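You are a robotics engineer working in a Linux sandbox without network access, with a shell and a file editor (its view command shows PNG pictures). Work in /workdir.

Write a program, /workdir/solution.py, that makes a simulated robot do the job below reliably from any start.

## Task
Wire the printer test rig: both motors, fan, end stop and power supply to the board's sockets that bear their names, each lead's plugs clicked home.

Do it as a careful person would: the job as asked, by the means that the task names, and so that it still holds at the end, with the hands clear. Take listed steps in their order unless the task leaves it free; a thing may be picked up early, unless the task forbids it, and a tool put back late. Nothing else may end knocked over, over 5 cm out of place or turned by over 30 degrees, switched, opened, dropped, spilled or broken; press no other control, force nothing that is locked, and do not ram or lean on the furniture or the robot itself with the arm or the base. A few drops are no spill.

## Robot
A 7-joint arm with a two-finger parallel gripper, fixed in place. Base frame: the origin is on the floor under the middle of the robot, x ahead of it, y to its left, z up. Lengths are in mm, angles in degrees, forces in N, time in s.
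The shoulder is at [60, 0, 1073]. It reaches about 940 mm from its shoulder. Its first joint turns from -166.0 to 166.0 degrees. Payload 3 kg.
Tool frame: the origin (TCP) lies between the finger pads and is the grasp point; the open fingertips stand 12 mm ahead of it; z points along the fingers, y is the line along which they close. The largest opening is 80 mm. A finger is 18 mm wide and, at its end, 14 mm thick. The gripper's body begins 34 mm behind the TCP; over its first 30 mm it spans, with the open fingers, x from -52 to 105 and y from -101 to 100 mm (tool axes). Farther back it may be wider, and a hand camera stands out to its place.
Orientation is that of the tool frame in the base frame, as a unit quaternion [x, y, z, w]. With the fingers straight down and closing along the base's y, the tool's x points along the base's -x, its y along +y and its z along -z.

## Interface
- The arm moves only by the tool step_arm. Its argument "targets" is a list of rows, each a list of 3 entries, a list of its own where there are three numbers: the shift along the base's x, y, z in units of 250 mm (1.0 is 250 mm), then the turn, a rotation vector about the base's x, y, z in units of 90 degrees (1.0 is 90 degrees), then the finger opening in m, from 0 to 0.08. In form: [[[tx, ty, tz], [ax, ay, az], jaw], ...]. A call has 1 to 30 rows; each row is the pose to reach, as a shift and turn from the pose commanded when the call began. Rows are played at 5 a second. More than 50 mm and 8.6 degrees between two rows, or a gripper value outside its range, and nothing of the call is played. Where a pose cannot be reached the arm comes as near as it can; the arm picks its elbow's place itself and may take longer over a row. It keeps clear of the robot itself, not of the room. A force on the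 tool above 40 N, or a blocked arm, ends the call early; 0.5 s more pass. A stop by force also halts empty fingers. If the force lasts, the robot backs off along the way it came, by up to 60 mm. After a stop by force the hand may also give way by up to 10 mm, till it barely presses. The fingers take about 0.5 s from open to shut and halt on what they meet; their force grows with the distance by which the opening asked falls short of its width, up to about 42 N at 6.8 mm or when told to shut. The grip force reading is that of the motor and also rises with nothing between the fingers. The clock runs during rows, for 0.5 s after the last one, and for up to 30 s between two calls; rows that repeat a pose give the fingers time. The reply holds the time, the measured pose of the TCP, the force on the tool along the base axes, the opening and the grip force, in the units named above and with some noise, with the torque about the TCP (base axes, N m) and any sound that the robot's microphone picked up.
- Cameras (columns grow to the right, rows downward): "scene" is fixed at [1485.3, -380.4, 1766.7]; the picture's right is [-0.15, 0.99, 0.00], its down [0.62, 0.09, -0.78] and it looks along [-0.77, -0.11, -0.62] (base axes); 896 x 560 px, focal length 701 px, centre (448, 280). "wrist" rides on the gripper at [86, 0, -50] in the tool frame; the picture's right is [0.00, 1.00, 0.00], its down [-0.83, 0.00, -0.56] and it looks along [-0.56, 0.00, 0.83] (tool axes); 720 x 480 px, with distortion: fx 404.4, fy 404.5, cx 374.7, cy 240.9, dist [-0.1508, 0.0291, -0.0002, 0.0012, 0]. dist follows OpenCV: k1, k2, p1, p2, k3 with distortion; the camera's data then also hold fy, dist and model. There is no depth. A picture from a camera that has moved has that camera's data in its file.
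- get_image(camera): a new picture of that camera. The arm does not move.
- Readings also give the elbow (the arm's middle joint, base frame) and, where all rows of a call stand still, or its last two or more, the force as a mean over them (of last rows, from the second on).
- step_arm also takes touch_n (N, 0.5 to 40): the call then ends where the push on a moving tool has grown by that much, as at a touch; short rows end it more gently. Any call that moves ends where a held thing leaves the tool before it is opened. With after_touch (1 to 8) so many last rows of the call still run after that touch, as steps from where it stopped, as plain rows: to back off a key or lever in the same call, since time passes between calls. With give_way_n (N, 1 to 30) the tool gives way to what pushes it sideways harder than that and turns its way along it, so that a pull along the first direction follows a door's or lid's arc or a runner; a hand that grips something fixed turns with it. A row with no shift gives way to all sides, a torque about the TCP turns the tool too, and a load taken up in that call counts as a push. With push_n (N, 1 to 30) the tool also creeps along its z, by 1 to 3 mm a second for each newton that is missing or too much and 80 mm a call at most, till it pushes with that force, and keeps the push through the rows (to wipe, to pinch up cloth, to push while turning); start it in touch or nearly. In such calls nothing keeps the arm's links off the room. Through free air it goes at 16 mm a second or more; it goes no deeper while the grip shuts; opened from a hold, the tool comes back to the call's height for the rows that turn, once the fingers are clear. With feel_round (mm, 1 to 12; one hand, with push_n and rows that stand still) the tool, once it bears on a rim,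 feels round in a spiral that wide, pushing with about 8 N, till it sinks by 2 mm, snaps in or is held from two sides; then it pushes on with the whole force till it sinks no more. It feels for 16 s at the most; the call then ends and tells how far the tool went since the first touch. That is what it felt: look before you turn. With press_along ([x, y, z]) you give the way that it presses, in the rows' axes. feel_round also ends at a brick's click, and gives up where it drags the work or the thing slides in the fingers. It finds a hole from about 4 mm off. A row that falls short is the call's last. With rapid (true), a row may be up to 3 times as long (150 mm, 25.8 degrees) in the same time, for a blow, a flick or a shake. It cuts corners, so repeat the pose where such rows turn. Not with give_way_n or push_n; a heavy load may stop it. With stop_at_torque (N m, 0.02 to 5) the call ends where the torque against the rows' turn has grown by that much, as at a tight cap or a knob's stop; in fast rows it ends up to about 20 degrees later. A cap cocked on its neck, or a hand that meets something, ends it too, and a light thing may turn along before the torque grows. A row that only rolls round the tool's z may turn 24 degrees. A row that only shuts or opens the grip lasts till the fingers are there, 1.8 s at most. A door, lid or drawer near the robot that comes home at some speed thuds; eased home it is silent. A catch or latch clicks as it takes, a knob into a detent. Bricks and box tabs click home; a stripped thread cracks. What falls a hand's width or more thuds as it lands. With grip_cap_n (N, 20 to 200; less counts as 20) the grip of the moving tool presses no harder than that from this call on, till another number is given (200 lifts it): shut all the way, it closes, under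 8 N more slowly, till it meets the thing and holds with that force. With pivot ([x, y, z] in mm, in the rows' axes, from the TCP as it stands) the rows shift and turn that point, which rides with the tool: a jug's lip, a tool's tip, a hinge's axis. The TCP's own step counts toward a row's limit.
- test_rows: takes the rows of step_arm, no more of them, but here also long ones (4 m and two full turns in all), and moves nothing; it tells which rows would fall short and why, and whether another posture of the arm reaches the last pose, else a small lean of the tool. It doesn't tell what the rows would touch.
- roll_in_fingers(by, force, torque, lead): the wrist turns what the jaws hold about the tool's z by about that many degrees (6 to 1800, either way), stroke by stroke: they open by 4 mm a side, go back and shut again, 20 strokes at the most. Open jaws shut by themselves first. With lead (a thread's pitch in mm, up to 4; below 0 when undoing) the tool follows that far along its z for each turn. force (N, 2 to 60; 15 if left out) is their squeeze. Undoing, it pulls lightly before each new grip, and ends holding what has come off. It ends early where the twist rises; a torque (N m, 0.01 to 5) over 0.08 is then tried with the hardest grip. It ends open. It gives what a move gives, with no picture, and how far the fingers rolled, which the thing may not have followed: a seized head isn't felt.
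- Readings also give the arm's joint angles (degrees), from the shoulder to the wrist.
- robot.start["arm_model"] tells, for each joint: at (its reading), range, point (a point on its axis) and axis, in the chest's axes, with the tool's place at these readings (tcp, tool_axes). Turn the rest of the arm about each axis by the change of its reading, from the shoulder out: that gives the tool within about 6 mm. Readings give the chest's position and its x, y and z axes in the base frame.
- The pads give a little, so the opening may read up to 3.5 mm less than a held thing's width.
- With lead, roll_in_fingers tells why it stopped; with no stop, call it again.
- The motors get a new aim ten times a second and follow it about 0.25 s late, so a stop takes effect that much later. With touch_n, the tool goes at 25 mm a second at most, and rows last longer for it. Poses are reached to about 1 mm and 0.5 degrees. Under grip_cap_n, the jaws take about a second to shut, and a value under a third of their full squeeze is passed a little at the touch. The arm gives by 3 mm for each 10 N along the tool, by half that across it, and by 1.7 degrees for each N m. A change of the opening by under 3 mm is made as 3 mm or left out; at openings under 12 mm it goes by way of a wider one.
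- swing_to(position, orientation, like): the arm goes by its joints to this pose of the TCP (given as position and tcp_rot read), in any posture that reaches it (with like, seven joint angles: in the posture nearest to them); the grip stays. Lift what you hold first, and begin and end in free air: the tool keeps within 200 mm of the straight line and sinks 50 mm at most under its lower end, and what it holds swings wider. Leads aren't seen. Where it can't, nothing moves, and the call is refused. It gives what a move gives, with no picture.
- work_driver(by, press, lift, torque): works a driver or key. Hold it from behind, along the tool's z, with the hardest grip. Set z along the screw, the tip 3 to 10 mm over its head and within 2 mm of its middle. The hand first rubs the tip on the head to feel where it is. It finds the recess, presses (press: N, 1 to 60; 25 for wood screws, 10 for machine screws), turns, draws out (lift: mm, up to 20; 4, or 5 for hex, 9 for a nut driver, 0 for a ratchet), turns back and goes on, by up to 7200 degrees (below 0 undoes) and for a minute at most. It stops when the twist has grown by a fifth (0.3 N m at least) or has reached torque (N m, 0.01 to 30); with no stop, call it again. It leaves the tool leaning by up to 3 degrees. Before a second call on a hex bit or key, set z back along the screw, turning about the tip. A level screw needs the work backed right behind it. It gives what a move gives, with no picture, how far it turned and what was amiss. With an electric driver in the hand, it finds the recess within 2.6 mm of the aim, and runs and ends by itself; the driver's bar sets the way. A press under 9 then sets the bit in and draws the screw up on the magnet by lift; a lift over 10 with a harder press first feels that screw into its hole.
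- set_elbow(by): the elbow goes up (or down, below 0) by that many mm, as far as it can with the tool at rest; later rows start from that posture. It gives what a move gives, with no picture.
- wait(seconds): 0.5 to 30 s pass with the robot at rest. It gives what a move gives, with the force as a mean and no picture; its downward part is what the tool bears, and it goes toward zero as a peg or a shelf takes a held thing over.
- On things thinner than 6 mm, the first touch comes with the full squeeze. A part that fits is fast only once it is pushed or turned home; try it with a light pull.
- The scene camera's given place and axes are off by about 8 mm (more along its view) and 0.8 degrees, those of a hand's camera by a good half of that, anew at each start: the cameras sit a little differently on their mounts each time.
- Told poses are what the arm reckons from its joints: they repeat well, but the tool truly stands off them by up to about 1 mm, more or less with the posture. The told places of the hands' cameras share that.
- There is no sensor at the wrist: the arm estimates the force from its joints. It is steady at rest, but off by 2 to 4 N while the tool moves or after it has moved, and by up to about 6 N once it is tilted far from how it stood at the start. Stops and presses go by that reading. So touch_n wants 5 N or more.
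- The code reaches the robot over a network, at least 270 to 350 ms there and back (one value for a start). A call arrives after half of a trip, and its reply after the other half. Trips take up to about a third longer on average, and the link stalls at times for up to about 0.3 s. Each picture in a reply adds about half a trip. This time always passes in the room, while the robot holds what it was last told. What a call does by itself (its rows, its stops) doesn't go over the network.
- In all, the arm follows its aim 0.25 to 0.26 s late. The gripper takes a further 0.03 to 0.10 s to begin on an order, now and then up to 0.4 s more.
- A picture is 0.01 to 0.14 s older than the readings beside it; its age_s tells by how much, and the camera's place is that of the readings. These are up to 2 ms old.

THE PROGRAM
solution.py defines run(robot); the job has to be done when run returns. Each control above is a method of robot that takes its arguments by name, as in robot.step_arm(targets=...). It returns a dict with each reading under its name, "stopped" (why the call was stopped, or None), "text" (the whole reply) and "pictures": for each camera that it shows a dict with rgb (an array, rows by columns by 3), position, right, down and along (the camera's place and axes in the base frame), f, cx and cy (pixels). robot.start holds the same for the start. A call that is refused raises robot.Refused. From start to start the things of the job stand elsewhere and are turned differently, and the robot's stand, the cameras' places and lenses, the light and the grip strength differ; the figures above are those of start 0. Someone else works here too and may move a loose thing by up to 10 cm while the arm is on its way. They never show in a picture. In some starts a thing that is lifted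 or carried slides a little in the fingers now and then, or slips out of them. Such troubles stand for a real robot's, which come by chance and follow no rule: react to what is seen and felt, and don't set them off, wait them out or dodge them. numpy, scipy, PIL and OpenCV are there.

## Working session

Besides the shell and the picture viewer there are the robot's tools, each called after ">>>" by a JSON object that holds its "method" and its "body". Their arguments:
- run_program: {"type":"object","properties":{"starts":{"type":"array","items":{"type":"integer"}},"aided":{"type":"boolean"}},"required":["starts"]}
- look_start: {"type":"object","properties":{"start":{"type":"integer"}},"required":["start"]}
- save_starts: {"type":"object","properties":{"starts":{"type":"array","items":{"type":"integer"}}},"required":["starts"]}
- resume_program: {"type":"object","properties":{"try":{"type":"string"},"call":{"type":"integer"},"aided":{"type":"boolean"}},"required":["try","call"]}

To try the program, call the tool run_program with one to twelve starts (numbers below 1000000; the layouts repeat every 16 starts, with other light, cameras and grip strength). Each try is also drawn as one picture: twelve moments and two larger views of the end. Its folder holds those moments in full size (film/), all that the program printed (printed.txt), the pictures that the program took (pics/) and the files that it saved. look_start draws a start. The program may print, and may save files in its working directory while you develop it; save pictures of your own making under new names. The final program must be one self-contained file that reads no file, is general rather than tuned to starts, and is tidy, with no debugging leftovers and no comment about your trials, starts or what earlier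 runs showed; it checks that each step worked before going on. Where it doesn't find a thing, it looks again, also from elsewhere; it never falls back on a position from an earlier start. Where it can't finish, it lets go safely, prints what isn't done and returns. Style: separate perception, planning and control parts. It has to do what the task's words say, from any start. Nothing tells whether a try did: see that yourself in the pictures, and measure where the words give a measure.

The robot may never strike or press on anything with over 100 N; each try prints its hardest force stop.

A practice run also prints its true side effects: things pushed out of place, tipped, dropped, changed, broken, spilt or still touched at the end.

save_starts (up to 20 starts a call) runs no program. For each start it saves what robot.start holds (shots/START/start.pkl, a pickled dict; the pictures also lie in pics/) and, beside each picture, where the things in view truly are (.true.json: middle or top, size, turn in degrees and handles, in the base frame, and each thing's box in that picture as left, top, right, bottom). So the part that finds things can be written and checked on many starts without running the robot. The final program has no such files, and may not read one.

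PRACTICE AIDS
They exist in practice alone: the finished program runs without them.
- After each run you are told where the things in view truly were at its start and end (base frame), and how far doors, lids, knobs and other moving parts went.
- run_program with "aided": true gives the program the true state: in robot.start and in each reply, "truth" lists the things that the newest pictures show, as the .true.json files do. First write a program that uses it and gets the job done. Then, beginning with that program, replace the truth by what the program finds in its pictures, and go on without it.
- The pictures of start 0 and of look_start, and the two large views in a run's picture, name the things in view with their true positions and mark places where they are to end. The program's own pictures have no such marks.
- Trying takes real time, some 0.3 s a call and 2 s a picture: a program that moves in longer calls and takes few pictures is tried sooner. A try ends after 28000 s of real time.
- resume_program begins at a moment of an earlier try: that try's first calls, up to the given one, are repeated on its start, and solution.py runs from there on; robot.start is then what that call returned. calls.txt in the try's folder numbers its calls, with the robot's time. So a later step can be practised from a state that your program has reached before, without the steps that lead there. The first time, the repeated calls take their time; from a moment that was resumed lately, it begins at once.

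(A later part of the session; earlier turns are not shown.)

```bash
cd /workdir; wc -l src/*; cat dev/mk.sh; cat src/e_job.py
```

```text
  194 src/a_model.py
  211 src/b1_percept.py
  294 src/b2_plugs.py
  123 src/b3_held.py
  363 src/c_plan.py
   84 src/d_ctrl.py
  568 src/e_job.py
 1837 total
#!/bin/bash
cd /workdir; if [ "$1" = final ]; then cat src/*.py > solution.py; else cat src/*.py dev/hook.py $1 > solution.py; fi; python3 -c "exec(open('solution.py').read())" && wc -l solution.py


class Setback(Exception):
    """A step didn't work; the job may go on with another try."""


class OutOfReach(Setback):
    """A plug can't be had where it lies."""


SEARCH = [(40, 300, 0), (40, -330, 0), (40, 0, 20), (40, -480, 0), (40, 450, 0), (140, 260, 0), (140, -300, 0)]
ABOVE_CORDS = 200                               # the fingertips pass over the wired leads from this height on
HANGING = np.array([33, 0, -205.0])             # where a lead's other plug hangs from a level hand with no yaw
DRAG = 10                                       # how far the cord draws that plug back as it is set down
TRIES = 20
FIRM = 95                                       # mm2: with less of it between the pads, a plug is picked again
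GRIP = 32                                       # N: holds a plug against its socket's catch, yet lets it swivel
# Where the nose feels for a socket's mouth, off the aim: the camera is least sure along its line of sight.
PROBES = [(0, 0), (2, 0), (-2, 0), (4, 0), (-4, 0), (1, 1.6), (1, -1.6), (-1.5, 1.6), (-1.5, -1.6), (6, 0), (-6, 0)]
# The push (N) and the plug's tilt, try by try: the catch only takes a plug that is straight to a few degrees.
PUSHES = [(16, 0), (16, 4), (16, -4), (17, 8), (17, -8), (20, 0), (20, 5), (20, -5), (20, 12), (20, -12)]


class Job:
    def __init__(self, robot):
        self.arm = Arm(robot)
        self.shoulder = np.add(robot.start['chest position'], robot.start['arm_model']['point'][1])
        self.plan = Planner(self.shoulder)
        self.tool_from_camera = camera_pose(robot.start['pictures']['wrist']).inv @ self.arm.pose
        self.mount, self.gains = Pose(), np.ones(3)
        self.lead = LEADS[0]                    # the lead that is being wired
        self.held = None                        # the pose of its plug in the tool frame
        self.places = {}                        # where a lead's loose plug was last seen or put
        self.lane = None                        # how far to the left the first lead lay
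        self.search = list(SEARCH)              # where else to look, the last place that had a lead first
        self.layings = Counter()                # how often a lead's second plug has been set down to wait
        self.searches = 0                       # how many searches have come to nothing
        self.missed = []                        # the grasps that have failed
        self.blocked = []                       # the walls where something was in the way
        self.pops = 0                           # the plugs that were heard coming out and are accounted for

    @property
    def tether(self):
        return self.plan.tether(self.lead)

    def points(self, opening=0.0):
        """The hand and the plug in it."""
        hand = hand_points(max(self.arm.width, opening))
        return hand if self.held is None else np.concatenate([hand, self.held(plug_points(self.lead))])

    # ---- moving

    def go(self, *waypoints, mm=45.0, **options):
        poses, last = [], self.arm.aim
        for pose in waypoints:
            if norm(pose.p - last.p) + norm(pose.R - last.R) > 0.01:
                poses += self.plan.between(last, pose, mm)
            last = pose
        return self.arm.follow(poses, **options)

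    def move(self, *waypoints, **options):
        if not self.go(*waypoints, **options):
            raise Setback(self.arm.hitch)

    def travel(self, goal, least=0.0, via=(), **options):
        """Goes there over whatever stands between, or by the waypoints given; no lower than least on the way."""
        start, plan = self.arm.aim, self.plan
        points = self.points(options.get('jaw', 0))
        if not via and norm(goal.p - start.p) + norm(turn_vector(goal.R @ start.R.T)) < 50:
            self.move(*plan.way(start, goal, points, least), **options)
        else:
            way = [*via, goal] if via else plan.way(plan.level(start), plan.level(goal), points, least)
            self.move(*map(plan.level, [start, *way]), goal, **options)

    def carry(self, goal):
        """Takes the held plug there; a cord that is fast is drawn out first, lest its slack catch on the turning hand."""
        start, tether, via = self.arm.aim, self.tether, []
        if tether is not None and (norm((goal.p - start.p)[:2]) > 50 or abs(winding(goal, tether) - winding(start, tether)) > 30):
            yaw = hand_angles(goal.R)[0]
            self.move(self.plan.eased(start + Z * max(0, 125 - start.p[2])), mm=30)
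            via = [Pose(hand_turn(yaw), tether + turn(Z, yaw) @ [-50, 0, 145]), goal + Z * max(0, 125 - goal.p[2])]
        self.travel(goal, via=via, mm=30)

    def carry_hanging(self, goal, spot):
        """Lifts the whole lead by the held plug, sets its other plug down at the spot and goes on to the goal."""
        start, hanging = self.arm.aim, turn(Z, hand_angles(goal.R)[0]) @ HANGING
        low = Pose(goal.R, spot - hanging + Y * np.sign(spot[1]) * DRAG)
        crossing = self.plan.plugged and start.p[1] * low.p[1] < 0
        up, over = (Pose(pose.R, [*pose.p[:2], (ABOVE_CORDS - 20 if crossing else 100) - HANGING[2]]) for pose in (start, low))
        self.travel(self.plan.level(over), via=[up], mm=35, rest=5)
        low = low + (over.p + hanging - find_hanging(self.view(), self.lead, over.p + hanging))
        way = goal.p - low.p
        arc = [low + way * [np.sin(a), np.sin(a), 1 - np.cos(a)] for a in np.linspace(0, np.pi / 2, 14, endpoint=False)]
        self.travel(goal, via=[Pose(low.R, [*low.p[:2], low.p[2] + 50]), *arc], mm=25)
        self.places[self.lead] = spot

    def shed(self):
        """Wipes off on to the bench a lead that may have caught on the back of the hand."""
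        arm, plan = self.arm, self.plan
        spot = np.array([10, np.copysign(320, arm.aim.p[1]), 40])
        tipped = plan.eased(Pose(hand_turn(90, -55), spot))
        self.travel(plan.level(Pose(tipped.R, spot + Z * 40)), ABOVE_CORDS + 60, jaw=30)
        self.go(tipped, tipped + Y * -70, mm=20, touch_n=15)
        self.go(plan.eased(arm.aim + Z * 120), mm=30)

    def unwind(self):
        """The shoulder winds up over many moves; this sets it straight again, high above the rig."""
        arm, plan = self.arm, self.plan
        high = plan.level(Pose(DOWN, [-40, np.clip(arm.aim.p[1], -200, 200), 330]))
        joints, bearing = arm.reply['joint angles'], plan.posture(arm.aim).azimuth + heading(arm.frame.R[:, 0])
        if abs(joints[0] - bearing) > 65 or abs(joints[2]) > 75:
            self.travel(high, ABOVE_CORDS)
            arm.change_posture(plan.plain_joints(high) + np.eye(7)[0] * heading(arm.frame.R[:, 0]))

    # ---- looking

    def view(self):
        arm = self.arm
        view = View(arm.picture(), arm.frame, self.mount, self.gains)
        view.add_hand(arm.frame.inv @ view.told @ self.tool_from_camera, arm.width)
        return view

    def look(self, target, distance=260, yaw=0):
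        """Three views of a place, side by side."""
        self.unwind()
        middle = self.plan.view(target, distance, yaw)
        side = middle.R[:, 1] * 75 * (np.sign(middle.R[:, 1] @ (self.arm.aim.p - middle.p)) or 1)
        poses = [self.plan.eased(pose) for pose in (middle + side, middle, middle + -side)]
        self.travel(poses[0], ABOVE_CORDS, jaw=80)
        views = [self.view()]
        for pose in poses[1:]:
            self.go(pose)
            views.append(self.view())
        return views

    def work_in(self, frame):
        self.arm.work_in(frame)
        self.plan.shoulder = frame.inv(self.shoulder)

    def find_rig(self):
        arm = self.arm
        lookouts = [Pose(hand_turn(yaw), turn(Z, yaw) @ [reach, 0, BENCH_HEIGHT + 370])
                    for reach in (520, 420) for yaw in (0, -35, 35, -70, 70)]
        for lookout in [None] + lookouts:
            if lookout:
                self.go(lookout)
            guess = spot_rig(View(arm.picture() if lookout else arm.robot.start['pictures']['wrist']))
            if guess is None:
                continue
            self.work_in(rig_pose(*guess))
            pictures = []
            for yaw, lean, y in ((-55, 0, -20), (0, -22, 0), (55, 0, 20), (0, 15, 50), (0, 15, -50)):
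                self.go(self.plan.view((35, y, 30), 270, yaw, lean), jaw=80, rest=1)
                pictures.append(arm.picture())
            survey = survey_rig(pictures, guess)
            if survey:
                frame, self.mount, self.gains = survey
                self.work_in(frame)
                return
            self.work_in(Pose())
        raise Setback('the rig was not found')

    def find_loose(self):
        """The views that show loose plugs of the lead, and those plugs."""
        tether = self.tether
        known = [self.places[self.lead]] if self.lead in self.places else []
        around = self.search if tether is None else [tether * [1, 1, 0] + [30, y, 0] for y in (0, 130, -130)]
        for place in known + around:
            if tether is not None and norm((place - tether)[:2]) > CORD_LENGTH:
                continue
            views = self.look(place, yaw=(0, 50, -50)[self.searches % 3])
            plugs = find_plugs(views, self.lead, self.plan.plugged)
            if plugs:
                self.search.sort(key=lambda other: other is not place)
                self.places[self.lead] = plugs[0](PLUG_MIDDLE)
                self.lane = self.lane or np.mean([plug.p[1] for plug in plugs])
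                self.searches = 0
                return views, plugs
        self.searches += 1
        raise OutOfReach('no loose plug was found')

    def measure(self, doubt, *others):
        """Looks how the plug sits between the pads: as expected, as one of the others or, failing that, anyhow."""
        arm = self.arm
        if not arm.grips:
            raise Setback('the plug is not in the hand')
        view = self.view()
        seen = find_held(view, self.lead, self.held, arm.width, doubt)
        rivals = [find_held(view, self.lead, other, arm.width, doubt) for other in others]
        if stand_angle(self.held) < 45 and max(sighting.score for sighting in [seen] + rivals) < 0.48:
            guesses = [slipped(self.held, 0, 0, 0, angle - stand_angle(self.held)) for angle in (10, 50, 90)]
            rivals += [find_held(view, self.lead, guess, arm.width, (4, 16)) for guess in guesses]
        self.held = max([seen] + [rival for rival in rivals if rival.score > seen.score + 0.12], key=lambda s: s.score).pose
        return view

    # ---- taking and leaving a plug

    def pick(self, socket):
        """Picks a loose plug of the lead for that socket."""
        plan, lead = self.plan, self.lead
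        views, plugs = self.find_loose()
        options = []
        for plug in plugs:
            grasp = plan.grasp(plug, leads_near(views, plug), socket, self.missed)
            free, under = free_strand(views, lead, plug) if self.tether is None else (0, None)
            # Held by the plug that lay nearer to the rig, a lead hangs without a sideways bow.
            if grasp and (self.tether is None or grasp.cost < HOPELESS):
                options.append((grasp.cost + abs(plug.p[1]) / 8 - free / 4, grasp, plug, under))
        if not options:
            raise OutOfReach('no plug can be gripped where it lies')
        _, grasp, plug, under = min(options, key=lambda option: option[0])
        self.travel(grasp.pose + grasp.approach * -APPROACH, self.arm.aim.p[2], jaw=50)
        seen = refine_plug(views + [self.view()], lead, plug, [other(PLUG_MIDDLE) for other in plugs])
        if seen.score < 0.5:
            raise Setback('the plug has moved')
        grasp = plan.grasp_with(seen.pose, grasp.pose.R, grasp.width, grasp.opening) or grasp
        self.move(grasp.pose + grasp.approach * -20, mm=15, jaw=grasp.opening)
        self.missed.append(grasp.pose)
        self.take(grasp.pose, grasp.width, grasp.held)
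        self.move(self.arm.aim + Z * 30, mm=15)
        self.measure((2, 4))
        self.missed.clear()
        if pad_patch(self.held)[1] < min(FIRM, pad_patch(grasp.held)[1] - 30):
            self.go(grasp.pose, mm=5, touch_n=8)
            self.release(8)
            raise Setback('the plug has slid in the fingers')
        if under is not None:
            # Lifted right there, the cord is steep and the other lead slides off it.
            self.move(*(plan.level(Pose(self.arm.aim.R, under + Z * z)) for z in (100, 290)), mm=15)

    def pinch_cord(self):
        """Takes a loose lead by its cord, where neither plug can be gripped; gives the length that will hang down."""
        arm, lead = self.arm, self.lead
        place = self.places.get(lead, self.search[0])
        views = self.look(place) + self.look(place, yaw=65)
        block = box(-130, 130, -130, 130, 1.5, 160) + np.multiply(place, [1, 1, 0])
        points = {other: lead_points(views, other, block) for other in LEADS}
        ends = [plug(PLUG_RELIEF.mean(0)) for plug in find_plugs(views[:3], lead, self.plan.plugged)]
        pose = self.plan.pinch(cord_stretches(points[lead]), np.concatenate(list(points.values())), ends)
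        if not pose:
            raise Setback('the cord can not be pinched where it lies')
        self.travel(pose + pose.R[:, 2] * -40, ABOVE_CORDS, jaw=PINCH_OPENING)
        self.reach(pose)
        self.shut()
        if not arm.pinches:
            raise Setback('the fingers missed the cord')
        return -HANGING[2] - min([norm(pose.p - end) for end in ends] + [100])

    def lay_out(self, length):
        """Lifts a lead by its pinched cord, of which that length hangs down, and lays it along the free bench."""
        plan, start = self.plan, self.arm.aim
        spot = np.array([0, self.free_lane(), 0])
        up, over = (plan.level(Pose(R, [*p[:2], ABOVE_CORDS + length])) for R, p in ((start.R, start.p), (DOWN, spot)))
        self.move(plan.eased(start + Z * 60), mm=5, touch_n=14)
        self.move(up, over, mm=30, rest=5)
        arc = [spot + [0.6 * length * np.sin(a), a * 15, 20 + length * np.cos(a)] for a in np.linspace(0, np.pi / 2, 14)]
        self.move(*(plan.level(Pose(DOWN, p)) for p in arc), mm=20)
        self.places[self.lead] = spot + X * 40
        self.release(30, rise=25)
        self.shake_off()

    def free_lane(self):
        """How far to the left a lead can be put down: the first lead keeps its place, the others take that of the second."""
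        return 260 if self.plan.plugged else max(260, self.lane)

    def reach(self, pose):
        """Feels its way to the pose; tells whether it got there, or nearly."""
        near = pose + pose.R[:, 2] * -3
        poses = self.plan.between(self.arm.aim, near, 5) + self.plan.between(near, pose, 1.1)
        return self.arm.follow(poses, touch_n=8) or norm(self.arm.pose.p - pose.p) < 4.5

    def shut(self):
        """Shuts the fingers; if they run up on something, a little higher."""
        if not self.arm.follow([], jaw=0, rest=1, grip_cap_n=GRIP):
            self.arm.follow([self.arm.aim + Z], rest=2)

    def take(self, pose, width, held):
        """Shuts the fingers on a plug of that width, which is to be so held with the hand at that pose."""
        arm = self.arm
        if not self.reach(pose):
            raise Setback('something is in the way of the fingers')
        self.shut()
        if not arm.grips or abs(arm.width - width + 0.5) > 1.5:
            raise Setback('the fingers did not close squarely on the plug')
        self.held = arm.pose.inv @ pose @ held

    def release(self, spare=4.5, then=None, rise=90):
        """Lets go and draws the hand out along its fingers; then it rises, with that opening."""
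        arm = self.arm
        arm.follow([Pose(arm.aim.R, arm.pose.p)])
        arm.follow([], jaw=max(arm.width, 11) + spare, rest=1)
        self.held = None
        if arm.aim.p[2] < ABOVE_CORDS:
            self.go(arm.aim + arm.aim.R[:, 2] * -25, mm=12)
            self.go(self.plan.eased(arm.aim + Z * rise), mm=30, jaw=then)

    def grip_seated(self, socket, *angles):
        """Takes hold of the plug in that socket, at one of those stand angles if there is room for it."""
        plan = self.plan
        plan.plugged.discard(socket)
        holds = [(home, upright(angle)) for angle in (*angles, plan.plug_angle(socket))
                 for home in plan.insertions(upright(angle), socket)]
        plan.plugged.add(socket)
        if not holds:
            raise Setback('the plug can not be reached in its socket')
        home, held = holds[0]
        self.travel(home + home.R[:, 2] * -35, ABOVE_CORDS, jaw=20)
        for aside in (1.2, -1.2, None):
            if self.reach(home) or aside is None:
                break
            home = holds[0][0] + Y * aside
            self.move(home + home.R[:, 2] * -30, mm=10)
        self.take(home, 16, held)

    def unplug(self, socket, angle):
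        self.grip_seated(socket, angle)
        pops = self.arm.sounds['pop']
        self.plan.plugged.discard(socket)
        self.move(self.arm.aim + Z * 25, mm=5)
        self.pops += min(1, self.arm.sounds['pop'] - pops)
        self.measure((1.5, 6))

    def put_down(self):
        """Lays the held plug down on a free, level place."""
        arm, lead, cord = self.arm, self.lead, self.tether
        if cord is None:
            spot = np.array([20, self.free_lane(), 0])
            cord = spot + [120, 40, 0]
        else:
            spot = np.array(PARKING[lead.board if lead.board in self.plan.plugged else lead.device][0], float)
        pose = self.plan.lay_down(self.points(24), self.held, spot, cord)
        if self.tether is None and arm.aim.p[1] < 180:
            self.carry_hanging(pose + Z * 30, cord)
        self.carry(pose + Z * 30)
        self.go(pose, mm=5, touch_n=8)
        self.places[lead] = spot
        if self.tether is None:
            self.release(16, rise=25)
            self.shake_off()
        else:
            self.release(16)

    def shake_off(self):
        """Rocks the open hand, so that a cord slides off the ledge behind a pad; then it rises."""
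        start = self.arm.aim
        yaw, low = hand_angles(start.R)[0], [*start.p[:2], max(start.p[2], 80)]
        poses = [self.plan.eased(Pose(hand_turn(yaw, 0, roll), low)) for roll in (0, 25, -25, 0)]
        poses = [pose for pose in poses if self.plan.clearance(pose(hand_points(80))) > 5]
        self.go(*poses, self.plan.level(start + Z * 70), jaw=80)

    def let_go(self):
        """Frees the hand after a setback."""
        arm = self.arm
        if self.held is not None and (arm.grips or arm.pinches):
            if arm.pinches:
                self.held = self.held + self.held.R[:, 2] * 18
            try:
                self.move(arm.aim + Z * 15, mm=8)
                self.put_down()
                return
            except Setback as setback:
                print(f'{self.lead.name}: while putting it down, {setback}')
        self.release(8, 45)

    # ---- standing a plug up and plugging it in

    def stand_up(self, socket, margin):
        """Turns the plug between the pads till it points nearly along the fingers."""
        arm, plan = self.arm, self.plan
        # The first lead is taken on to the rig, lest its cord sweep over the one that lies next to it.
        near = arm.aim.p if plan.plugged else np.array(SOCKETS[self.lead.device].top)
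        flatter = slipped(self.held, 0, 0, 0, np.clip(90 - stand_angle(self.held), -12, 0))
        swings = (plan.swing(self.lead, held, socket, near, margin, self.blocked) for held in (self.held, flatter))
        swing = next(filter(None, swings), None)
        if not swing:
            raise Setback('the plug can not be stood up as it is held')
        start = swing.pose(0) + Y * 3
        if self.tether is None and (norm((start.p - arm.aim.p)[:2]) > 220 or arm.aim.p[2] > ABOVE_CORDS):
            self.carry_hanging(start + Z * 20, np.array((30, np.sign(start.p[1]) * 250, 0) if plan.plugged else ON_SUPPLY))
        self.carry(start + Z * 20)
        if not self.go(start, mm=5, touch_n=8) and norm(arm.pose.p - start.p) > 2:
            self.blocked.append(swing.wall.point)
            self.move(start + Z * 25, mm=10)
            self.measure((2.5, 10))
            return
        self.blocked.clear()
        step, give = 0, 3.0
        for _ in range(swing.last // 2 + 5):
            self.move(swing.pose(step, 3) + Y * -give, mm=4, rest=1)
            step, give = max(step, swing.step_at(arm.pose)), max(0.0, arm.pose.p[1] - arm.aim.p[1])
            if step == swing.last or give > 15:
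                break
        clear = Pose(arm.aim.R, arm.pose.p) + Y * 5
        self.move(clear, clear + Z * 20, mm=10)
        before, self.held = self.held, swing.plugs[step]
        self.measure((1.5, 6), before)

    def home(self, socket):
        """The hand's pose with the held plug home in the socket."""
        homes = self.plan.insertions(self.held, socket, self.tether)
        if not homes:
            raise Setback('the plug can not go in as it is held')
        return homes[0]

    def insert(self, socket, sweep=0):
        """Takes the held plug to the socket and pushes it in; tells whether it clicked home."""
        arm = self.arm
        self.carry(self.home(socket) + Z * 20)
        if sweep:
            self.sweep(self.home(socket), X * sweep)
        mouth = find_mouth(self.measure((1, 4)), socket, Pose(), 3)
        if not self.plan.insertions(self.held, socket):
            return False
        home = self.home(socket)
        sideways = home.R[:, 1]
        if mouth is not None:
            home = home + sideways * (sideways @ (mouth - SOCKETS[socket].top))
        home = self.feel_mouth(home)
        if home and self.push(home):
            self.plan.plugged.add(socket)
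            self.release()
            return True
        self.move(Pose(arm.aim.R, arm.pose.p) + Z * 20, mm=5)
        self.measure((2.5, 10))
        return False

    def sweep(self, home, way):
        """Draws the nose that way close over the socket, which pushes off a cord that lies there."""
        poses = [home + way * along + Z * up for along, up in ((-22, 30), (-22, 9.5), (22, 9.5), (0, 9.5), (0, 20))]
        if min(self.plan.clearance(pose(self.points())) for pose in poses) > 0.5 and max(map(self.plan.strain, poses)) < 1:
            self.move(*poses, mm=6)

    def feel_mouth(self, home):
        """Sets the nose down lightly here and there; gives the home pose over the place where it sinks in."""
        arm = self.arm
        shifts = np.array(PROBES) @ [np.cross(home.R[:, 1], Z), home.R[:, 1]]
        heights = []
        for shift in shifts:
            self.set_down(home + shift)
            heights.append(arm.pose.p[2])
            if heights[-1] < home.p[2] + 3.6:
                return None
            sunk = np.array(heights) < min(max(heights) - 0.6, min(heights) + 0.6)
            if len(heights) > 2 and sunk.any():
                return home + shifts[:len(sunk)][sunk].mean(0)
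        return None

    def set_down(self, home):
        """Brings the nose down on the socket, too lightly for the plug to slip."""
        clear = home + Z * 9.5
        self.move(Pose(home.R, [*self.arm.aim.p[:2], clear.p[2]]), clear, home + Z * 3, mm=3.3, rest=2)

    def push(self, home):
        """Pushes the held plug against the catch and rocks it about its tip; tells whether it clicked home."""
        arm = self.arm
        snaps = arm.sounds['snap']
        self.set_down(home)
        tip = (arm.aim @ self.held)(Z * NOSE_LENGTH)
        sink = 0.0
        for force, tilt in PUSHES[:1] + PUSHES:
            sink += np.clip((force - arm.force[2]) / 3.8, -1, 3)
            R = turn(home.R[:, 1], tilt)
            self.go(Pose(R, tip - R @ tip) @ (home + Z * 3) + Z * -sink, mm=1.5, rest=2)
            if arm.sounds['snap'] > snaps:
                return True
            if arm.hitch or (arm.pose @ self.held)(Z * NOSE_LENGTH)[2] < tip[2] - 3.5:
                break
        return False

    # ---- the whole job

    def open_ends(self, lead):
        return [name for name in (lead.board, lead.device) if name not in self.plan.plugged]

    def connect(self, anew):
        """Brings one more plug of the lead home; anew, it first takes up the whole lead, even out of its socket."""
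        lead, plan = self.lead, self.plan
        taken = {lead.board, lead.device} & plan.plugged
        if taken and not anew:
            socket, parking = self.open_ends(lead)[0], None
        else:
            layings = plan.layings(lead)
            socket, parking = layings[self.layings[lead] % len(layings)]
        if anew and taken:
            self.unplug(taken.pop(), plan.plug_angle(socket))
        else:
            if anew:
                self.lay_out(self.pinch_cord())
            self.pick(socket)
        for sweep in (0, 1, -1):
            for margin in (2.2, 3.0, 4.0):
                if stand_angle(self.held) > plan.plug_angle(socket) + READY:
                    self.stand_up(socket, margin)
            if parking is not None:
                self.carry_hanging(self.home(socket) + Z * 20, parking)
                self.layings[lead] += 1
                parking = None
            if self.insert(socket, sweep):
                return
        raise Setback('the plug did not click home')

    def wire(self, lead):
        """Goes on till both plugs are home; where one fails and fails, the lead is laid anew."""
        self.lead, failures = lead, 0
        for _ in range(TRIES):
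            if not self.open_ends(lead):
                return
            anew = failures >= 3
            try:
                self.connect(anew)
                failures, doubt = 0, False
            except Setback as setback:
                print(f'{lead.name}: {setback}')
                failures = 0 if anew else failures + (3 if isinstance(setback, OutOfReach) else 1)
                doubt = anew and self.tether is not None
                self.let_go()
            if doubt or self.arm.sounds['pop'] > self.pops:
                self.check()

    def feels_plug(self, socket):
        """Whether the fingers find a plug in that socket; None where they can't get to it."""
        try:
            self.grip_seated(socket)
            found = True
        except Setback:
            found = False if self.arm.width < 9 else None
        self.release()
        return found

    def check(self):
        """Looks which plugs are still in their sockets, and feels for those that are in doubt."""
        popped = self.arm.sounds['pop'] > self.pops
        if popped:
            self.shed()
        self.pops = self.arm.sounds['pop']
        views = self.look((35, 0, 30), 290)
        for lead in LEADS:
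            for socket in sorted({lead.board, lead.device} & self.plan.plugged):
                state = socket_state(views, lead, socket)
                if (state == 'empty' and not self.feels_plug(socket)) or (state == 'hidden' and popped and self.feels_plug(socket) is False):
                    print(f'{lead.name}: it has come out of {socket}')
                    self.plan.plugged.discard(socket)

    def wire_all(self):
        self.find_rig()
        for _ in range(4):
            try:
                for lead in LEADS:
                    self.wire(lead)
                self.check()
            except Setback as setback:
                print(f'The check was cut short: {setback}')
                self.let_go()
                continue
            if len(self.plan.plugged) == len(SOCKETS):
                break
        self.go(self.plan.level(Pose(self.arm.aim.R, [*self.arm.aim.p[:2], ABOVE_CORDS + 60])))


def run(robot):
    job = Job(robot)
    try:
        job.wire_all()
    except (Setback, robot.Refused) as trouble:
        print(f'Stopped: {trouble}')
        job.let_go()
    undone = [f'{lead.name} at {socket}' for lead in LEADS for socket in job.open_ends(lead)]
    print('Not done: ' + ', '.join(undone) if undone else 'All ten plugs have clicked home.')
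```

```bash
cd /workdir; cat src/c_plan.py src/d_ctrl.py
```

```text
# ======================================================================================================
# Planning
# ======================================================================================================

Grasp = namedtuple('Grasp', 'pose approach opening width held cost')
Wall = namedtuple('Wall', 'point height')
Posture = namedtuple('Posture', 'azimuth stretch bend twist')

STAND_ANGLES = (25, 21, 17, 13, 9, 5)           # between the fingers and a plug that has been stood up
READY = 11                                      # how far off that angle a plug still goes in with ease
STEEPEST = 105                                  # the greatest angle from which it can be stood up
OVERSHOOT = 2                                   # makes up for the pads' give while a plug is stood up
LEAST_HOOK = 3.2                                # how far at least its nose has to reach down behind the wall
LEAST_BEND = 16                                 # with a straighter wrist the arm's last joints wind up
MOST_CANT = (23, 33)                            # beyond it the pads jam on a plug's edges: across its width, its thickness
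BODY_MARGIN = 3
APPROACH = 45                                   # the length of the straight way in to a grasp
PINCH_OPENING = 14                              # the fingers' opening round a cord
HOPELESS = 20                                   # the cost of a grasp that only serves to move a plug
ON_SUPPLY = (95, 137, 41)
# Level places within a cord's length of each socket, where the lead's other plug can wait.
PARKING = {
    'board Y MOTOR': [ON_SUPPLY], 'Y MOTOR': [(58, -195, 0)],
    'board FAN': [ON_SUPPLY], 'FAN': [(60, -225, 0)],
    'board POWER': [(50, 195, 0), ON_SUPPLY], 'POWER SUPPLY': [(48, 230, 0)],
    'board X MOTOR': [(78, -225, 0), (15, -225, 0)], 'X MOTOR': [ON_SUPPLY],
    'board END STOP': [(58, -210, 0), (0, -205, 0)], 'END STOP': [(43, -245, 0)],
}
GRASP_ANGLES = np.array(list(itertools.product(range(0, 360, 10), (-30, -20, -10, 0, 8, 16, 24, 32), range(-24, 25, 8))))
GRASP_TURNS = np.array([hand_turn(*angles) for angles in GRASP_ANGLES])


def hand_body_points():
    grow = np.array([[-BODY_MARGIN], [BODY_MARGIN]])
    rim = np.concatenate([np.linspace(a, b, 8) for a, b in zip(CAMERA_OUTLINE, CAMERA_OUTLINE[1:])])
    camera = [np.c_[rim[:, 0] + 1, np.full(len(rim), y), rim[:, 1] + BODY_MARGIN] for y in (-15, -5, 5, 15)]
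    return np.concatenate([skin(b + grow, step) for b, step in zip(HAND_BLOCKS, (9, 10, 25))] + camera)


HAND_BODY = hand_body_points()


def hand_points(opening):
    return np.concatenate([skin(b, 4.6) for b in finger_blocks(opening)] + [HAND_BODY])


def plug_points(lead):
    return np.concatenate([skin(PLUG_BODY, 5), skin(nose_box(lead), 4)])


def upright(angle, across=0):
    """The best pose in the tool frame for a plug that is held across its width (0) or its thickness (1)."""
    R = turn(Y, angle) @ turn(Z, 0 if across else 90)
    return Pose(R, [-1, 0, 8] - R @ PLUG_MIDDLE)


def winding(pose, tether):
    """How far a cord has to go round the fingers from the held plug to the place where it is fast."""
    return 0.0 if tether is None else wrap(heading(tether - pose.p) - hand_angles(pose.R)[0])


def swivel(held, degrees):
    """A held plug after a small turn by a push on its nose: it turns about a point behind the pads' patch."""
    R = turn(Y, degrees)
    centre = pad_patch(held)[0] - Z * 3
    return Pose(R, centre - R @ centre) @ held


class Swing:
    """How the hand turns a held plug about its nose, which is hooked behind a wall that looks along y."""

    def __init__(self, lead, held, goal, wall, lean, margin):
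        self.wall, self.turns, self.tips, self.plugs = wall, [], [], []
        nose = corners(nose_box(lead))[1::2]
        tip = nose[np.argmax(held(nose) @ turn(Y, stand_angle(held)) @ X)]
        start, end = stand_angle(held), goal - OVERSHOOT
        self.depth = 6.0
        for angle in np.linspace(start, end, max(2, int((start - end) / 4) + 2)):
            R = hand_turn(90, np.interp(angle - end, (0, 50), (min(lean, end + 6), lean)))
            held = swivel(held, angle - stand_angle(held))
            self.turns.append(R)
            self.plugs.append(held)
            self.tips.append(held(tip) * [1, 0, 1])
            _, ahead, above = R @ (PAD[1] * [1, 0, 1] - self.tips[-1])
            self.depth = min(self.depth, wall.height - np.ptp(held(nose) @ R[2]), above - margin if ahead < 0.5 else np.inf)
        self.depth = max(self.depth, LEAST_HOOK)
        self.last = len(self.turns) - 1

    def pose(self, step, ahead=0):
        """The hand's pose that pushes the plug on by some steps, yet stays as low as the step that it is at."""
        k = min(step + ahead, self.last)
        R = self.turns[k]
        aside, down = R @ self.tips[k], R @ self.tips[step] + Z * self.depth
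        return Pose(R, self.wall.point - [*aside[:2], down[2]])

    def step_at(self, pose):
        """How many steps the wall must have turned the plug with the hand at that pose."""
        return max(0, int((pose(self.tips)[:, 1] < self.wall.point[1] + 0.4).sum()) - 1)


class Planner:
    """Knows what stands where and what the arm reaches; works out poses and ways for the hand."""

    def __init__(self, shoulder):
        self.shoulder = shoulder
        self.plugged = set()

    # ---- room and reach

    def clearance(self, points):
        """The least distance from the points to the bench, the rig and the plugs that are in."""
        blocks = [BENCH, *PARTS.values(), *BEHIND_RIG]
        for name in self.plugged:
            blocks += [box(-5.5, 5.5, -8, 8, 0, 20) + SOCKETS[name].top, box(-3, 3, -3, 3, 20, 29) + SOCKETS[name].top]
        points = points[points[:, 2] < 130]
        if not len(points):
            return 30.0
        low, high = points.min(0) - 30, points.max(0) + 30
        near = [b for b in blocks if (b[0] < high).all() and (b[1] > low).all()]
        return min([30.0] + [box_distance(points[points[:, 2] < b[1, 2] + 30], b).min(initial=30) for b in near])

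    def yaw_middle(self, p):
        """The hand's yaw at which its last joint is in the middle of its range."""
        return heading(p - self.shoulder) - TWIST_MIDDLE

    def posture(self, pose):
        """With the elbow up: the wrist's bearing and distance from the shoulder, its bend and the last joint."""
        along = pose.R[:, 2]
        flange = pose.p - HAND_LENGTH * along - self.shoulder
        forearm, first = flange, None
        for _ in range(4):
            outward = forearm - along * (forearm @ along)
            wrist = flange - WRIST_OFFSET * outward / norm(outward)
            stretch, azimuth = norm(wrist), heading(wrist)
            d = np.clip(stretch, 100, UPPER_ARM + FOREARM - 1)
            at_wrist = np.arccos((d * d + FOREARM ** 2 - UPPER_ARM ** 2) / (2 * d * FOREARM))
            slope = np.arcsin(wrist[2] / stretch) - at_wrist - np.radians(FOREARM_OFFSET)
            forearm = np.r_[wrist[:2] / norm(wrist[:2]) * np.cos(slope), np.sin(slope)]
            bend = np.degrees(np.arccos(forearm @ along))
            first = first or Posture(azimuth, stretch, 0.0, wrap(azimuth - hand_angles(pose.R)[0], TWIST_MIDDLE))
            if bend < 12 or forearm @ outward < 0:
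                return first._replace(bend=bend * np.sign(forearm @ outward))
        twist = np.degrees(np.arctan2(outward @ pose.R[:, 1], -outward @ pose.R[:, 0]))
        return Posture(azimuth, stretch, bend, wrap(twist, TWIST_MIDDLE))

    def strain(self, pose):
        """Under 0 where the arm takes the pose with ease, over 1 where it can't."""
        _, stretch, bend, twist = self.posture(pose)
        return max((stretch - 692) / 20, (250 - stretch) / 25, (LEAST_BEND - bend) / 30, (abs(twist - TWIST_MIDDLE) - 145) / 14)

    def eased(self, pose):
        """The pose, leaning as much more as the reach asks, or as much less as keeps the wrist bent."""
        across = turn(Z, heading(pose.p - self.shoulder)) @ Y
        leaning = [Pose(turn(across, -more) @ pose.R, pose.p) for more in sorted(range(-48, 41, 4), key=abs)]
        return next((pose for pose in leaning if self.strain(pose) <= 0), None) or min(leaning, key=self.strain)

    def level(self, pose):
        """The pose with the fingers as nearly straight down as the arm takes with ease."""
        return self.eased(Pose(hand_turn(hand_angles(pose.R)[0]), pose.p))

    def plain_joints(self, pose):
        """About the joint angles for that pose with the elbow up and the shoulder not wound."""
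        azimuth, _, bend, twist = self.posture(pose)
        return [azimuth, 0, 0, 110, 0, bend, twist]

    def plug_angle(self, socket):
        """The stand angle with which a plug is best brought to that socket; it may turn out steeper."""
        def cost(angle):
            home = seated(socket) @ upright(angle).inv
            return max(0.0, self.strain(Pose(hand_turn(0, angle), home.p))) + (not self.insertions(upright(angle - READY), socket))

        return min(STAND_ANGLES, key=cost)

    def between(self, a, b, mm=45.0, degrees=8.0):
        """Poses from a (not included) to b, which keep the last joint within its range."""
        ends = [hand_angles(pose.R) for pose in (a, b)]
        for angles, pose in zip(ends, (a, b)):
            angles[0] = wrap(angles[0], self.yaw_middle(pose.p - HAND_LENGTH * pose.R[:, 2]))
        change = ends[1] - ends[0]
        swing = np.hypot(abs(change[0]) + abs(change[2]), change[1])
        n = max(1, int(np.ceil(max(norm(b.p - a.p) / mm, swing / degrees))))
        return [Pose(hand_turn(*(ends[0] + change * k / n)), a.p + (b.p - a.p) * k / n) for k in range(1, n + 1)]

    def way(self, start, goal, points, least=0.0, margin=8.0):
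        """Waypoints up, across and down, no higher than it takes to keep the points clear."""
        for z in np.arange(max(least, min(start.p[2], goal.p[2])), 300, 10):
            a, b = (pose + Z * max(0, z - pose.p[2]) for pose in (start, goal))
            if all(self.clearance(pose(points)) >= margin for pose in self.between(a, b, 15, 10)):
                return [a, b, goal]
        return [start, goal]

    def view(self, target, distance, yaw=0.0, lean=0.0):
        """The hand's pose that has the target in the middle of its picture; it leans as its reach asks."""
        turns = [hand_turn(yaw, lean + more) for more in sorted(range(-30, 41, 5), key=abs)]
        poses = [Pose(R, np.asarray(target, float) - R @ (CAMERA_AT + distance * CAMERA_ALONG)) for R in turns]
        return min(poses, key=lambda pose: max(0.0, self.strain(pose)))

    def tether(self, lead):
        """Where the lead's cord is fast, if one of its plugs is in."""
        for name in (lead.board, lead.device):
            if name in self.plugged:
                return seated(name)([0, 0, PLUG_RELIEF[0, 2]])
        return None

    # ---- picking

    def grasp(self, plug, others, socket, missed):
        """The best way to pick that plug for that socket, or None; it shuns other leads' points and missed grasps."""
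        best_angle = self.plug_angle(socket)
        narrow = 4.0 if self.insertions(upright(best_angle, 1), socket) else HOPELESS
        choices = []
        for (_, lean, roll), R in zip(GRASP_ANGLES, turn(Z, heading(-plug.R[:, 2])) @ GRASP_TURNS):
            held = Pose(R.T @ plug.R)
            across = int(np.argmax(abs(held.R[1, :2])))
            skew = np.degrees(np.arccos(min(1.0, abs(held.R[1, across]))))
            angle = stand_angle(held)
            canted = np.degrees(np.arctan2(abs(held.R[1, 1 - across]), abs(held.R[1, across])))
            if skew > 38 or canted > MOST_CANT[across] or abs(angle) > 125:
                continue
            work = 1.5 + max(0, angle - 90) / 5 if best_angle < angle < STEEPEST else HOPELESS
            if abs(angle - best_angle) < READY:
                work = 0.0
            work += sum(4 for pose in missed if norm(pose.p - plug.p) < 25 and norm(pose.R - R) < 0.4)
            choices.append((work + (skew / 12) ** 2 + abs(lean) / 30 + abs(roll) / 10 + narrow * across, R, across, skew))
        best = None
        for cost, R, across, skew in sorted(choices, key=lambda choice: choice[0]):
            if best and cost >= best.cost:
                break
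            width = 2 * PLUG_BODY[1, across]
            for spare, more in ((12, 0.0), (6, 1.0)):
                grasp = self.grasp_with(plug, R, width, width + spare + skew / 3, others)
                if grasp and (not best or cost + more + grasp.cost < best.cost):
                    best = grasp._replace(cost=cost + more + grasp.cost)
        return best

    def grasp_with(self, plug, R, width, opening, others=np.zeros((0, 3))):
        """The deepest grasp with the hand so turned; its cost is that of its flaws."""
        angle = stand_angle(Pose(R.T @ plug.R))
        sideways = R @ turn(Y, angle - 90 * np.sign(angle)) @ Z
        pose = Pose(R, plug([0, 0, -13]) - R[:, 2] * 6.3)
        if self.strain(pose) > 1:
            return None
        hand = hand_points(opening)
        for _ in range(5):
            missing = 1.0 - self.clearance(pose(hand))
            if missing < 0.05:
                break
            pose = pose + R[:, 2] * -max(0.4, missing)
        held = self.squared(pose.inv @ plug)
        area = pad_patch(held)[1]
        if missing >= 0.05 or area < 80:
            return None
        for approach in (sideways, R[:, 2]):
            if min(self.clearance((pose + approach * -back)(hand)) for back in (8, 18, 30, APPROACH)) >= 0.9:
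                between = box(-10, 10, -opening / 2 - 15, opening / 2 + 15, -25, 16)
                in_the_way = (box_distance(pose.inv(others), between) < 0).sum()
                cost = max(0, 140 - area) / 12 + 2 * max(0, self.strain(pose)) + min(8, np.sqrt(in_the_way))
                return Grasp(pose, approach, opening, width, held, cost)
        return None

    def pinch(self, stretches, leads, ends):
        """The hand's pose that pinches one of those stretches of a cord, near one of its ends and clear of the leads' points."""
        hand, found = hand_points(PINCH_OPENING), []
        between = box(-11, 11, -PINCH_OPENING / 2 - 15, PINCH_OPENING / 2 + 15, -60, 14)
        for (middle, along), side in itertools.product(stretches, (1, -1)):
            pose = self.level(Pose(hand_turn(heading(along * side)), middle))
            pose = pose + pose.R[:, 2] * -3
            for _ in range(4):
                pose = pose + pose.R[:, 2] * min(0.0, self.clearance(pose(hand)))
            depth = PAD[1, 2] - pose.inv(middle)[2]
            if abs(along[2]) > 0.8 or depth < -1 or self.clearance(pose(hand)) < -0.3 or self.strain(pose) > 1:
                continue
            inside = leads[box_distance(pose.inv(leads), between) < 0]
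            strays = (norm(np.cross(inside - middle, along), axis=1) > 5).sum()
            far = min([norm(middle - end) for end in ends], default=0)
            cost = strays / 3 + far / 40 + max(0, 5 - depth) / 2 + 2 * max(0, self.strain(pose)) + abs(hand_angles(pose.R)[0]) / 180
            found.append((cost, pose))
        return min(found, key=lambda f: f[0])[1] if found else None

    def lay_down(self, points, held, spot, cord):
        """The hand's pose that has the held plug just over a spot: nearly lying, its tail to where its cord goes."""
        flat, yaw = float(np.clip(stand_angle(held) - 90, -30, 30)), heading(cord - spot)
        choices = sorted(itertools.product(range(-150, 151, 15), range(0, 61, 5)), key=lambda c: abs(c[0]) + 2 * c[1])
        poses = [Pose(hand_turn(yaw + aside, flat + more), spot) for aside, more in choices if flat + more <= 40]
        lowered = []
        for pose in sorted(poses, key=lambda pose: max(0.0, self.strain(pose)))[:40]:
            pose = pose + (Z * 25 - pose.R @ held(PLUG_MIDDLE))
            for _ in range(6):
                pose = pose + Z * (1.5 - self.clearance(pose(points)))
            lowered.append(pose)
            if pose(held(corners(PLUG_BODY)))[:, 2].min() < spot[2] + 9:
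                return pose
        return min(lowered, key=lambda pose: pose.p[2])

    @staticmethod
    def squared(held):
        """A plug's pose in the tool frame once the pads have closed on it."""
        across = int(np.argmax(abs(held.R[1, :2])))
        axis = held.R[:, across] * np.sign(held.R[1, across])
        R = Rotation.align_vectors([Y], [axis])[0].as_matrix() @ held.R
        return Pose(R, held(PLUG_MIDDLE) * [1, 0, 1] - R @ PLUG_MIDDLE)

    # ---- standing a plug up between the pads

    def walls(self):
        """Upright faces of the rig that look to the left, over which the hand leans with a well bent wrist."""
        for name, socket in SOCKETS.items():
            if name not in self.plugged:
                yield Wall(socket.top + Y * 9.5, socket.height)
        yield Wall(np.r_[56, PARTS['supply'][1, 1:]], 30)

    def swing(self, lead, held, socket, near, margin=2.2, blocked=()):
        """The best way to stand up a plug that is near that place for that socket, or None.

        The fingertips are to pass over the wall by the margin; walls that were found blocked come last.
        """
        hand, goal, tether = hand_points(16), self.plug_angle(socket), self.tether(lead)
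        found = []
        for wall, lean in itertools.product(self.walls(), (48, 42, 36, 31)):
            slant = stand_angle(held) - lean
            if slant > 64 or (lean == 48 and slant < 48):
                continue
            swing = Swing(lead, held, goal, wall, lean, margin)
            start = swing.pose(0) + Y * 3
            poses = [start + Z * 15, swing.pose(swing.last)] + [swing.pose(k) for k in range(0, swing.last, 3)]
            wound = abs(winding(poses[1], tether))
            if tether is not None and norm((start.p - tether)[:2]) + wound / 4 > CORD_LENGTH - 55:
                continue
            strain = max(self.strain(pose) for pose in poses)
            poses += [swing.pose(k, 3) + Z * 1.5 for k in range(0, swing.last, 3)]
            if strain > 1 or min(map(self.clearance, [(start @ held)(skin(PLUG_BODY, 5))] + [pose(hand) for pose in poses])) < 0.7:
                continue
            detour = norm((wall.point - near)[:2]) + (0 if tether is None else norm((wall.point - SOCKETS[socket].top)[:2]))
            cost = detour / 70 + max(0, slant - 45) / 5 + 6 - swing.depth + 3 * max(0, strain) + max(0, wound - 150) / 10
            found.append((cost + sum(4 for point in blocked if norm(point - wall.point) < 1), swing))
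        return min(found, key=lambda f: f[0])[1] if found else None

    def layings(self, lead):
        """The sockets that may take the lead's first plug, each with a place for the second one to wait."""
        found, plugged = [], self.plugged
        for first, second in ((lead.board, lead.device), (lead.device, lead.board)):
            self.plugged = plugged - {second} | {first}
            if first == lead.board or self.swing(lead, upright(85) + [4, 0, -1.5], second, SOCKETS[first].top):
                found += [(first, np.array(spot, float)) for spot in PARKING[first]]
        self.plugged = plugged
        return found

    # ---- plugging in

    def insertions(self, held, socket, tether=None):
        """The hand's poses with the held plug home in the socket, the best first."""
        centred = held + Y * -held(PLUG_MIDDLE)[1]
        hand = hand_points(abs(held.R[1]) @ [16, 11, 0] + 3)
        found = []
        for flip in (1, -1):
            pose = seated(socket, flip) @ centred.inv
            room = min(self.clearance((pose + Z * up)(hand)) for up in (0, 15))
            if room > -0.7 and self.strain(pose) <= 1:
                cost = max(0, self.strain(pose)) + abs(hand_angles(pose.R)[0]) / 30 + abs(winding(pose, tether)) / 90
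                found.append((cost, seated(socket, flip) @ held.inv))
        return [pose for _, pose in sorted(found, key=lambda f: f[0])]


# ======================================================================================================
# Control
# ======================================================================================================

class Arm:
    """Moves the hand through poses that are given in the working frame."""

    def __init__(self, robot):
        self.robot = robot
        self.reply = robot.start
        self.frame = Pose()
        self.jaw = min(80.0, self.reply['width'])
        self.aim = self.pose
        self.sounds = Counter()
        self.hitch = None                       # why the last move ended early

    @property
    def pose(self):
        told = Pose(Rotation.from_quat(self.reply['tcp_rot']).as_matrix(), self.reply['position'])
        return self.frame.inv @ told

    @property
    def width(self):
        return self.reply['width']

    @property
    def grips(self):
        return self.width > 8 and self.width - self.jaw > 0.5 and self.reply['grip_force'] > 5

    @property
    def pinches(self):
        """Whether the shut fingers hold something as thin as a cord."""
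        return self.jaw == 0 and 1.2 < self.width <= 8

    @property
    def force(self):
        return self.frame.R.T @ np.asarray(self.reply.get('mean force', self.reply['ft_force']), float)

    def work_in(self, frame):
        self.aim = frame.inv @ self.frame @ self.aim
        self.frame = frame

    def row(self, pose):
        shift = self.frame.R @ (pose.p - self.aim.p) / 250
        swing = self.frame.R @ turn_vector(pose.R @ self.aim.R.T) / 90
        return [shift.tolist(), swing.tolist(), self.jaw / 1000]

    def note(self, reply):
        """Takes in the reply to a move; tells whether the move came to its end."""
        self.reply = reply
        self.sounds.update(re.findall('snap|pop', str(reply.get('heard', ''))))
        self.hitch = reply['stopped'] or ('a pose is out of reach' if 'out of reach' in reply['text'] else None)
        if self.hitch:
            self.aim = self.pose
        return not self.hitch

    def follow(self, poses, jaw=None, rest=0, **options):
        """Plays the poses as rows; tells whether they were all reached without a stop."""
        if jaw is not None:
            self.jaw = float(np.clip(jaw, 0, 80))
        poses = list(poses) or [self.aim]
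        poses += poses[-1:] * rest
        while poses:
            n = 1
            while n < min(30, len(poses)) and norm(turn_vector(poses[n].R @ self.aim.R.T)) < 165:
                n += 1
            if not self.note(self.robot.step_arm(targets=[self.row(pose) for pose in poses[:n]], **options)):
                return False
            self.aim, poses = poses[n - 1], poses[n:]
        return True

    def change_posture(self, joints):
        """Keeps the hand's pose and takes the posture that is nearest to those joint angles, if there is a way."""
        try:
            self.note(self.robot.swing_to(position=list(self.reply['position']), orientation=list(self.reply['tcp_rot']),
                                          like=[float(angle) for angle in joints]))
        except self.robot.Refused:
            pass
        self.aim = self.pose

    def picture(self, camera='wrist'):
        return self.robot.get_image(camera=camera)['pictures'][camera]
```

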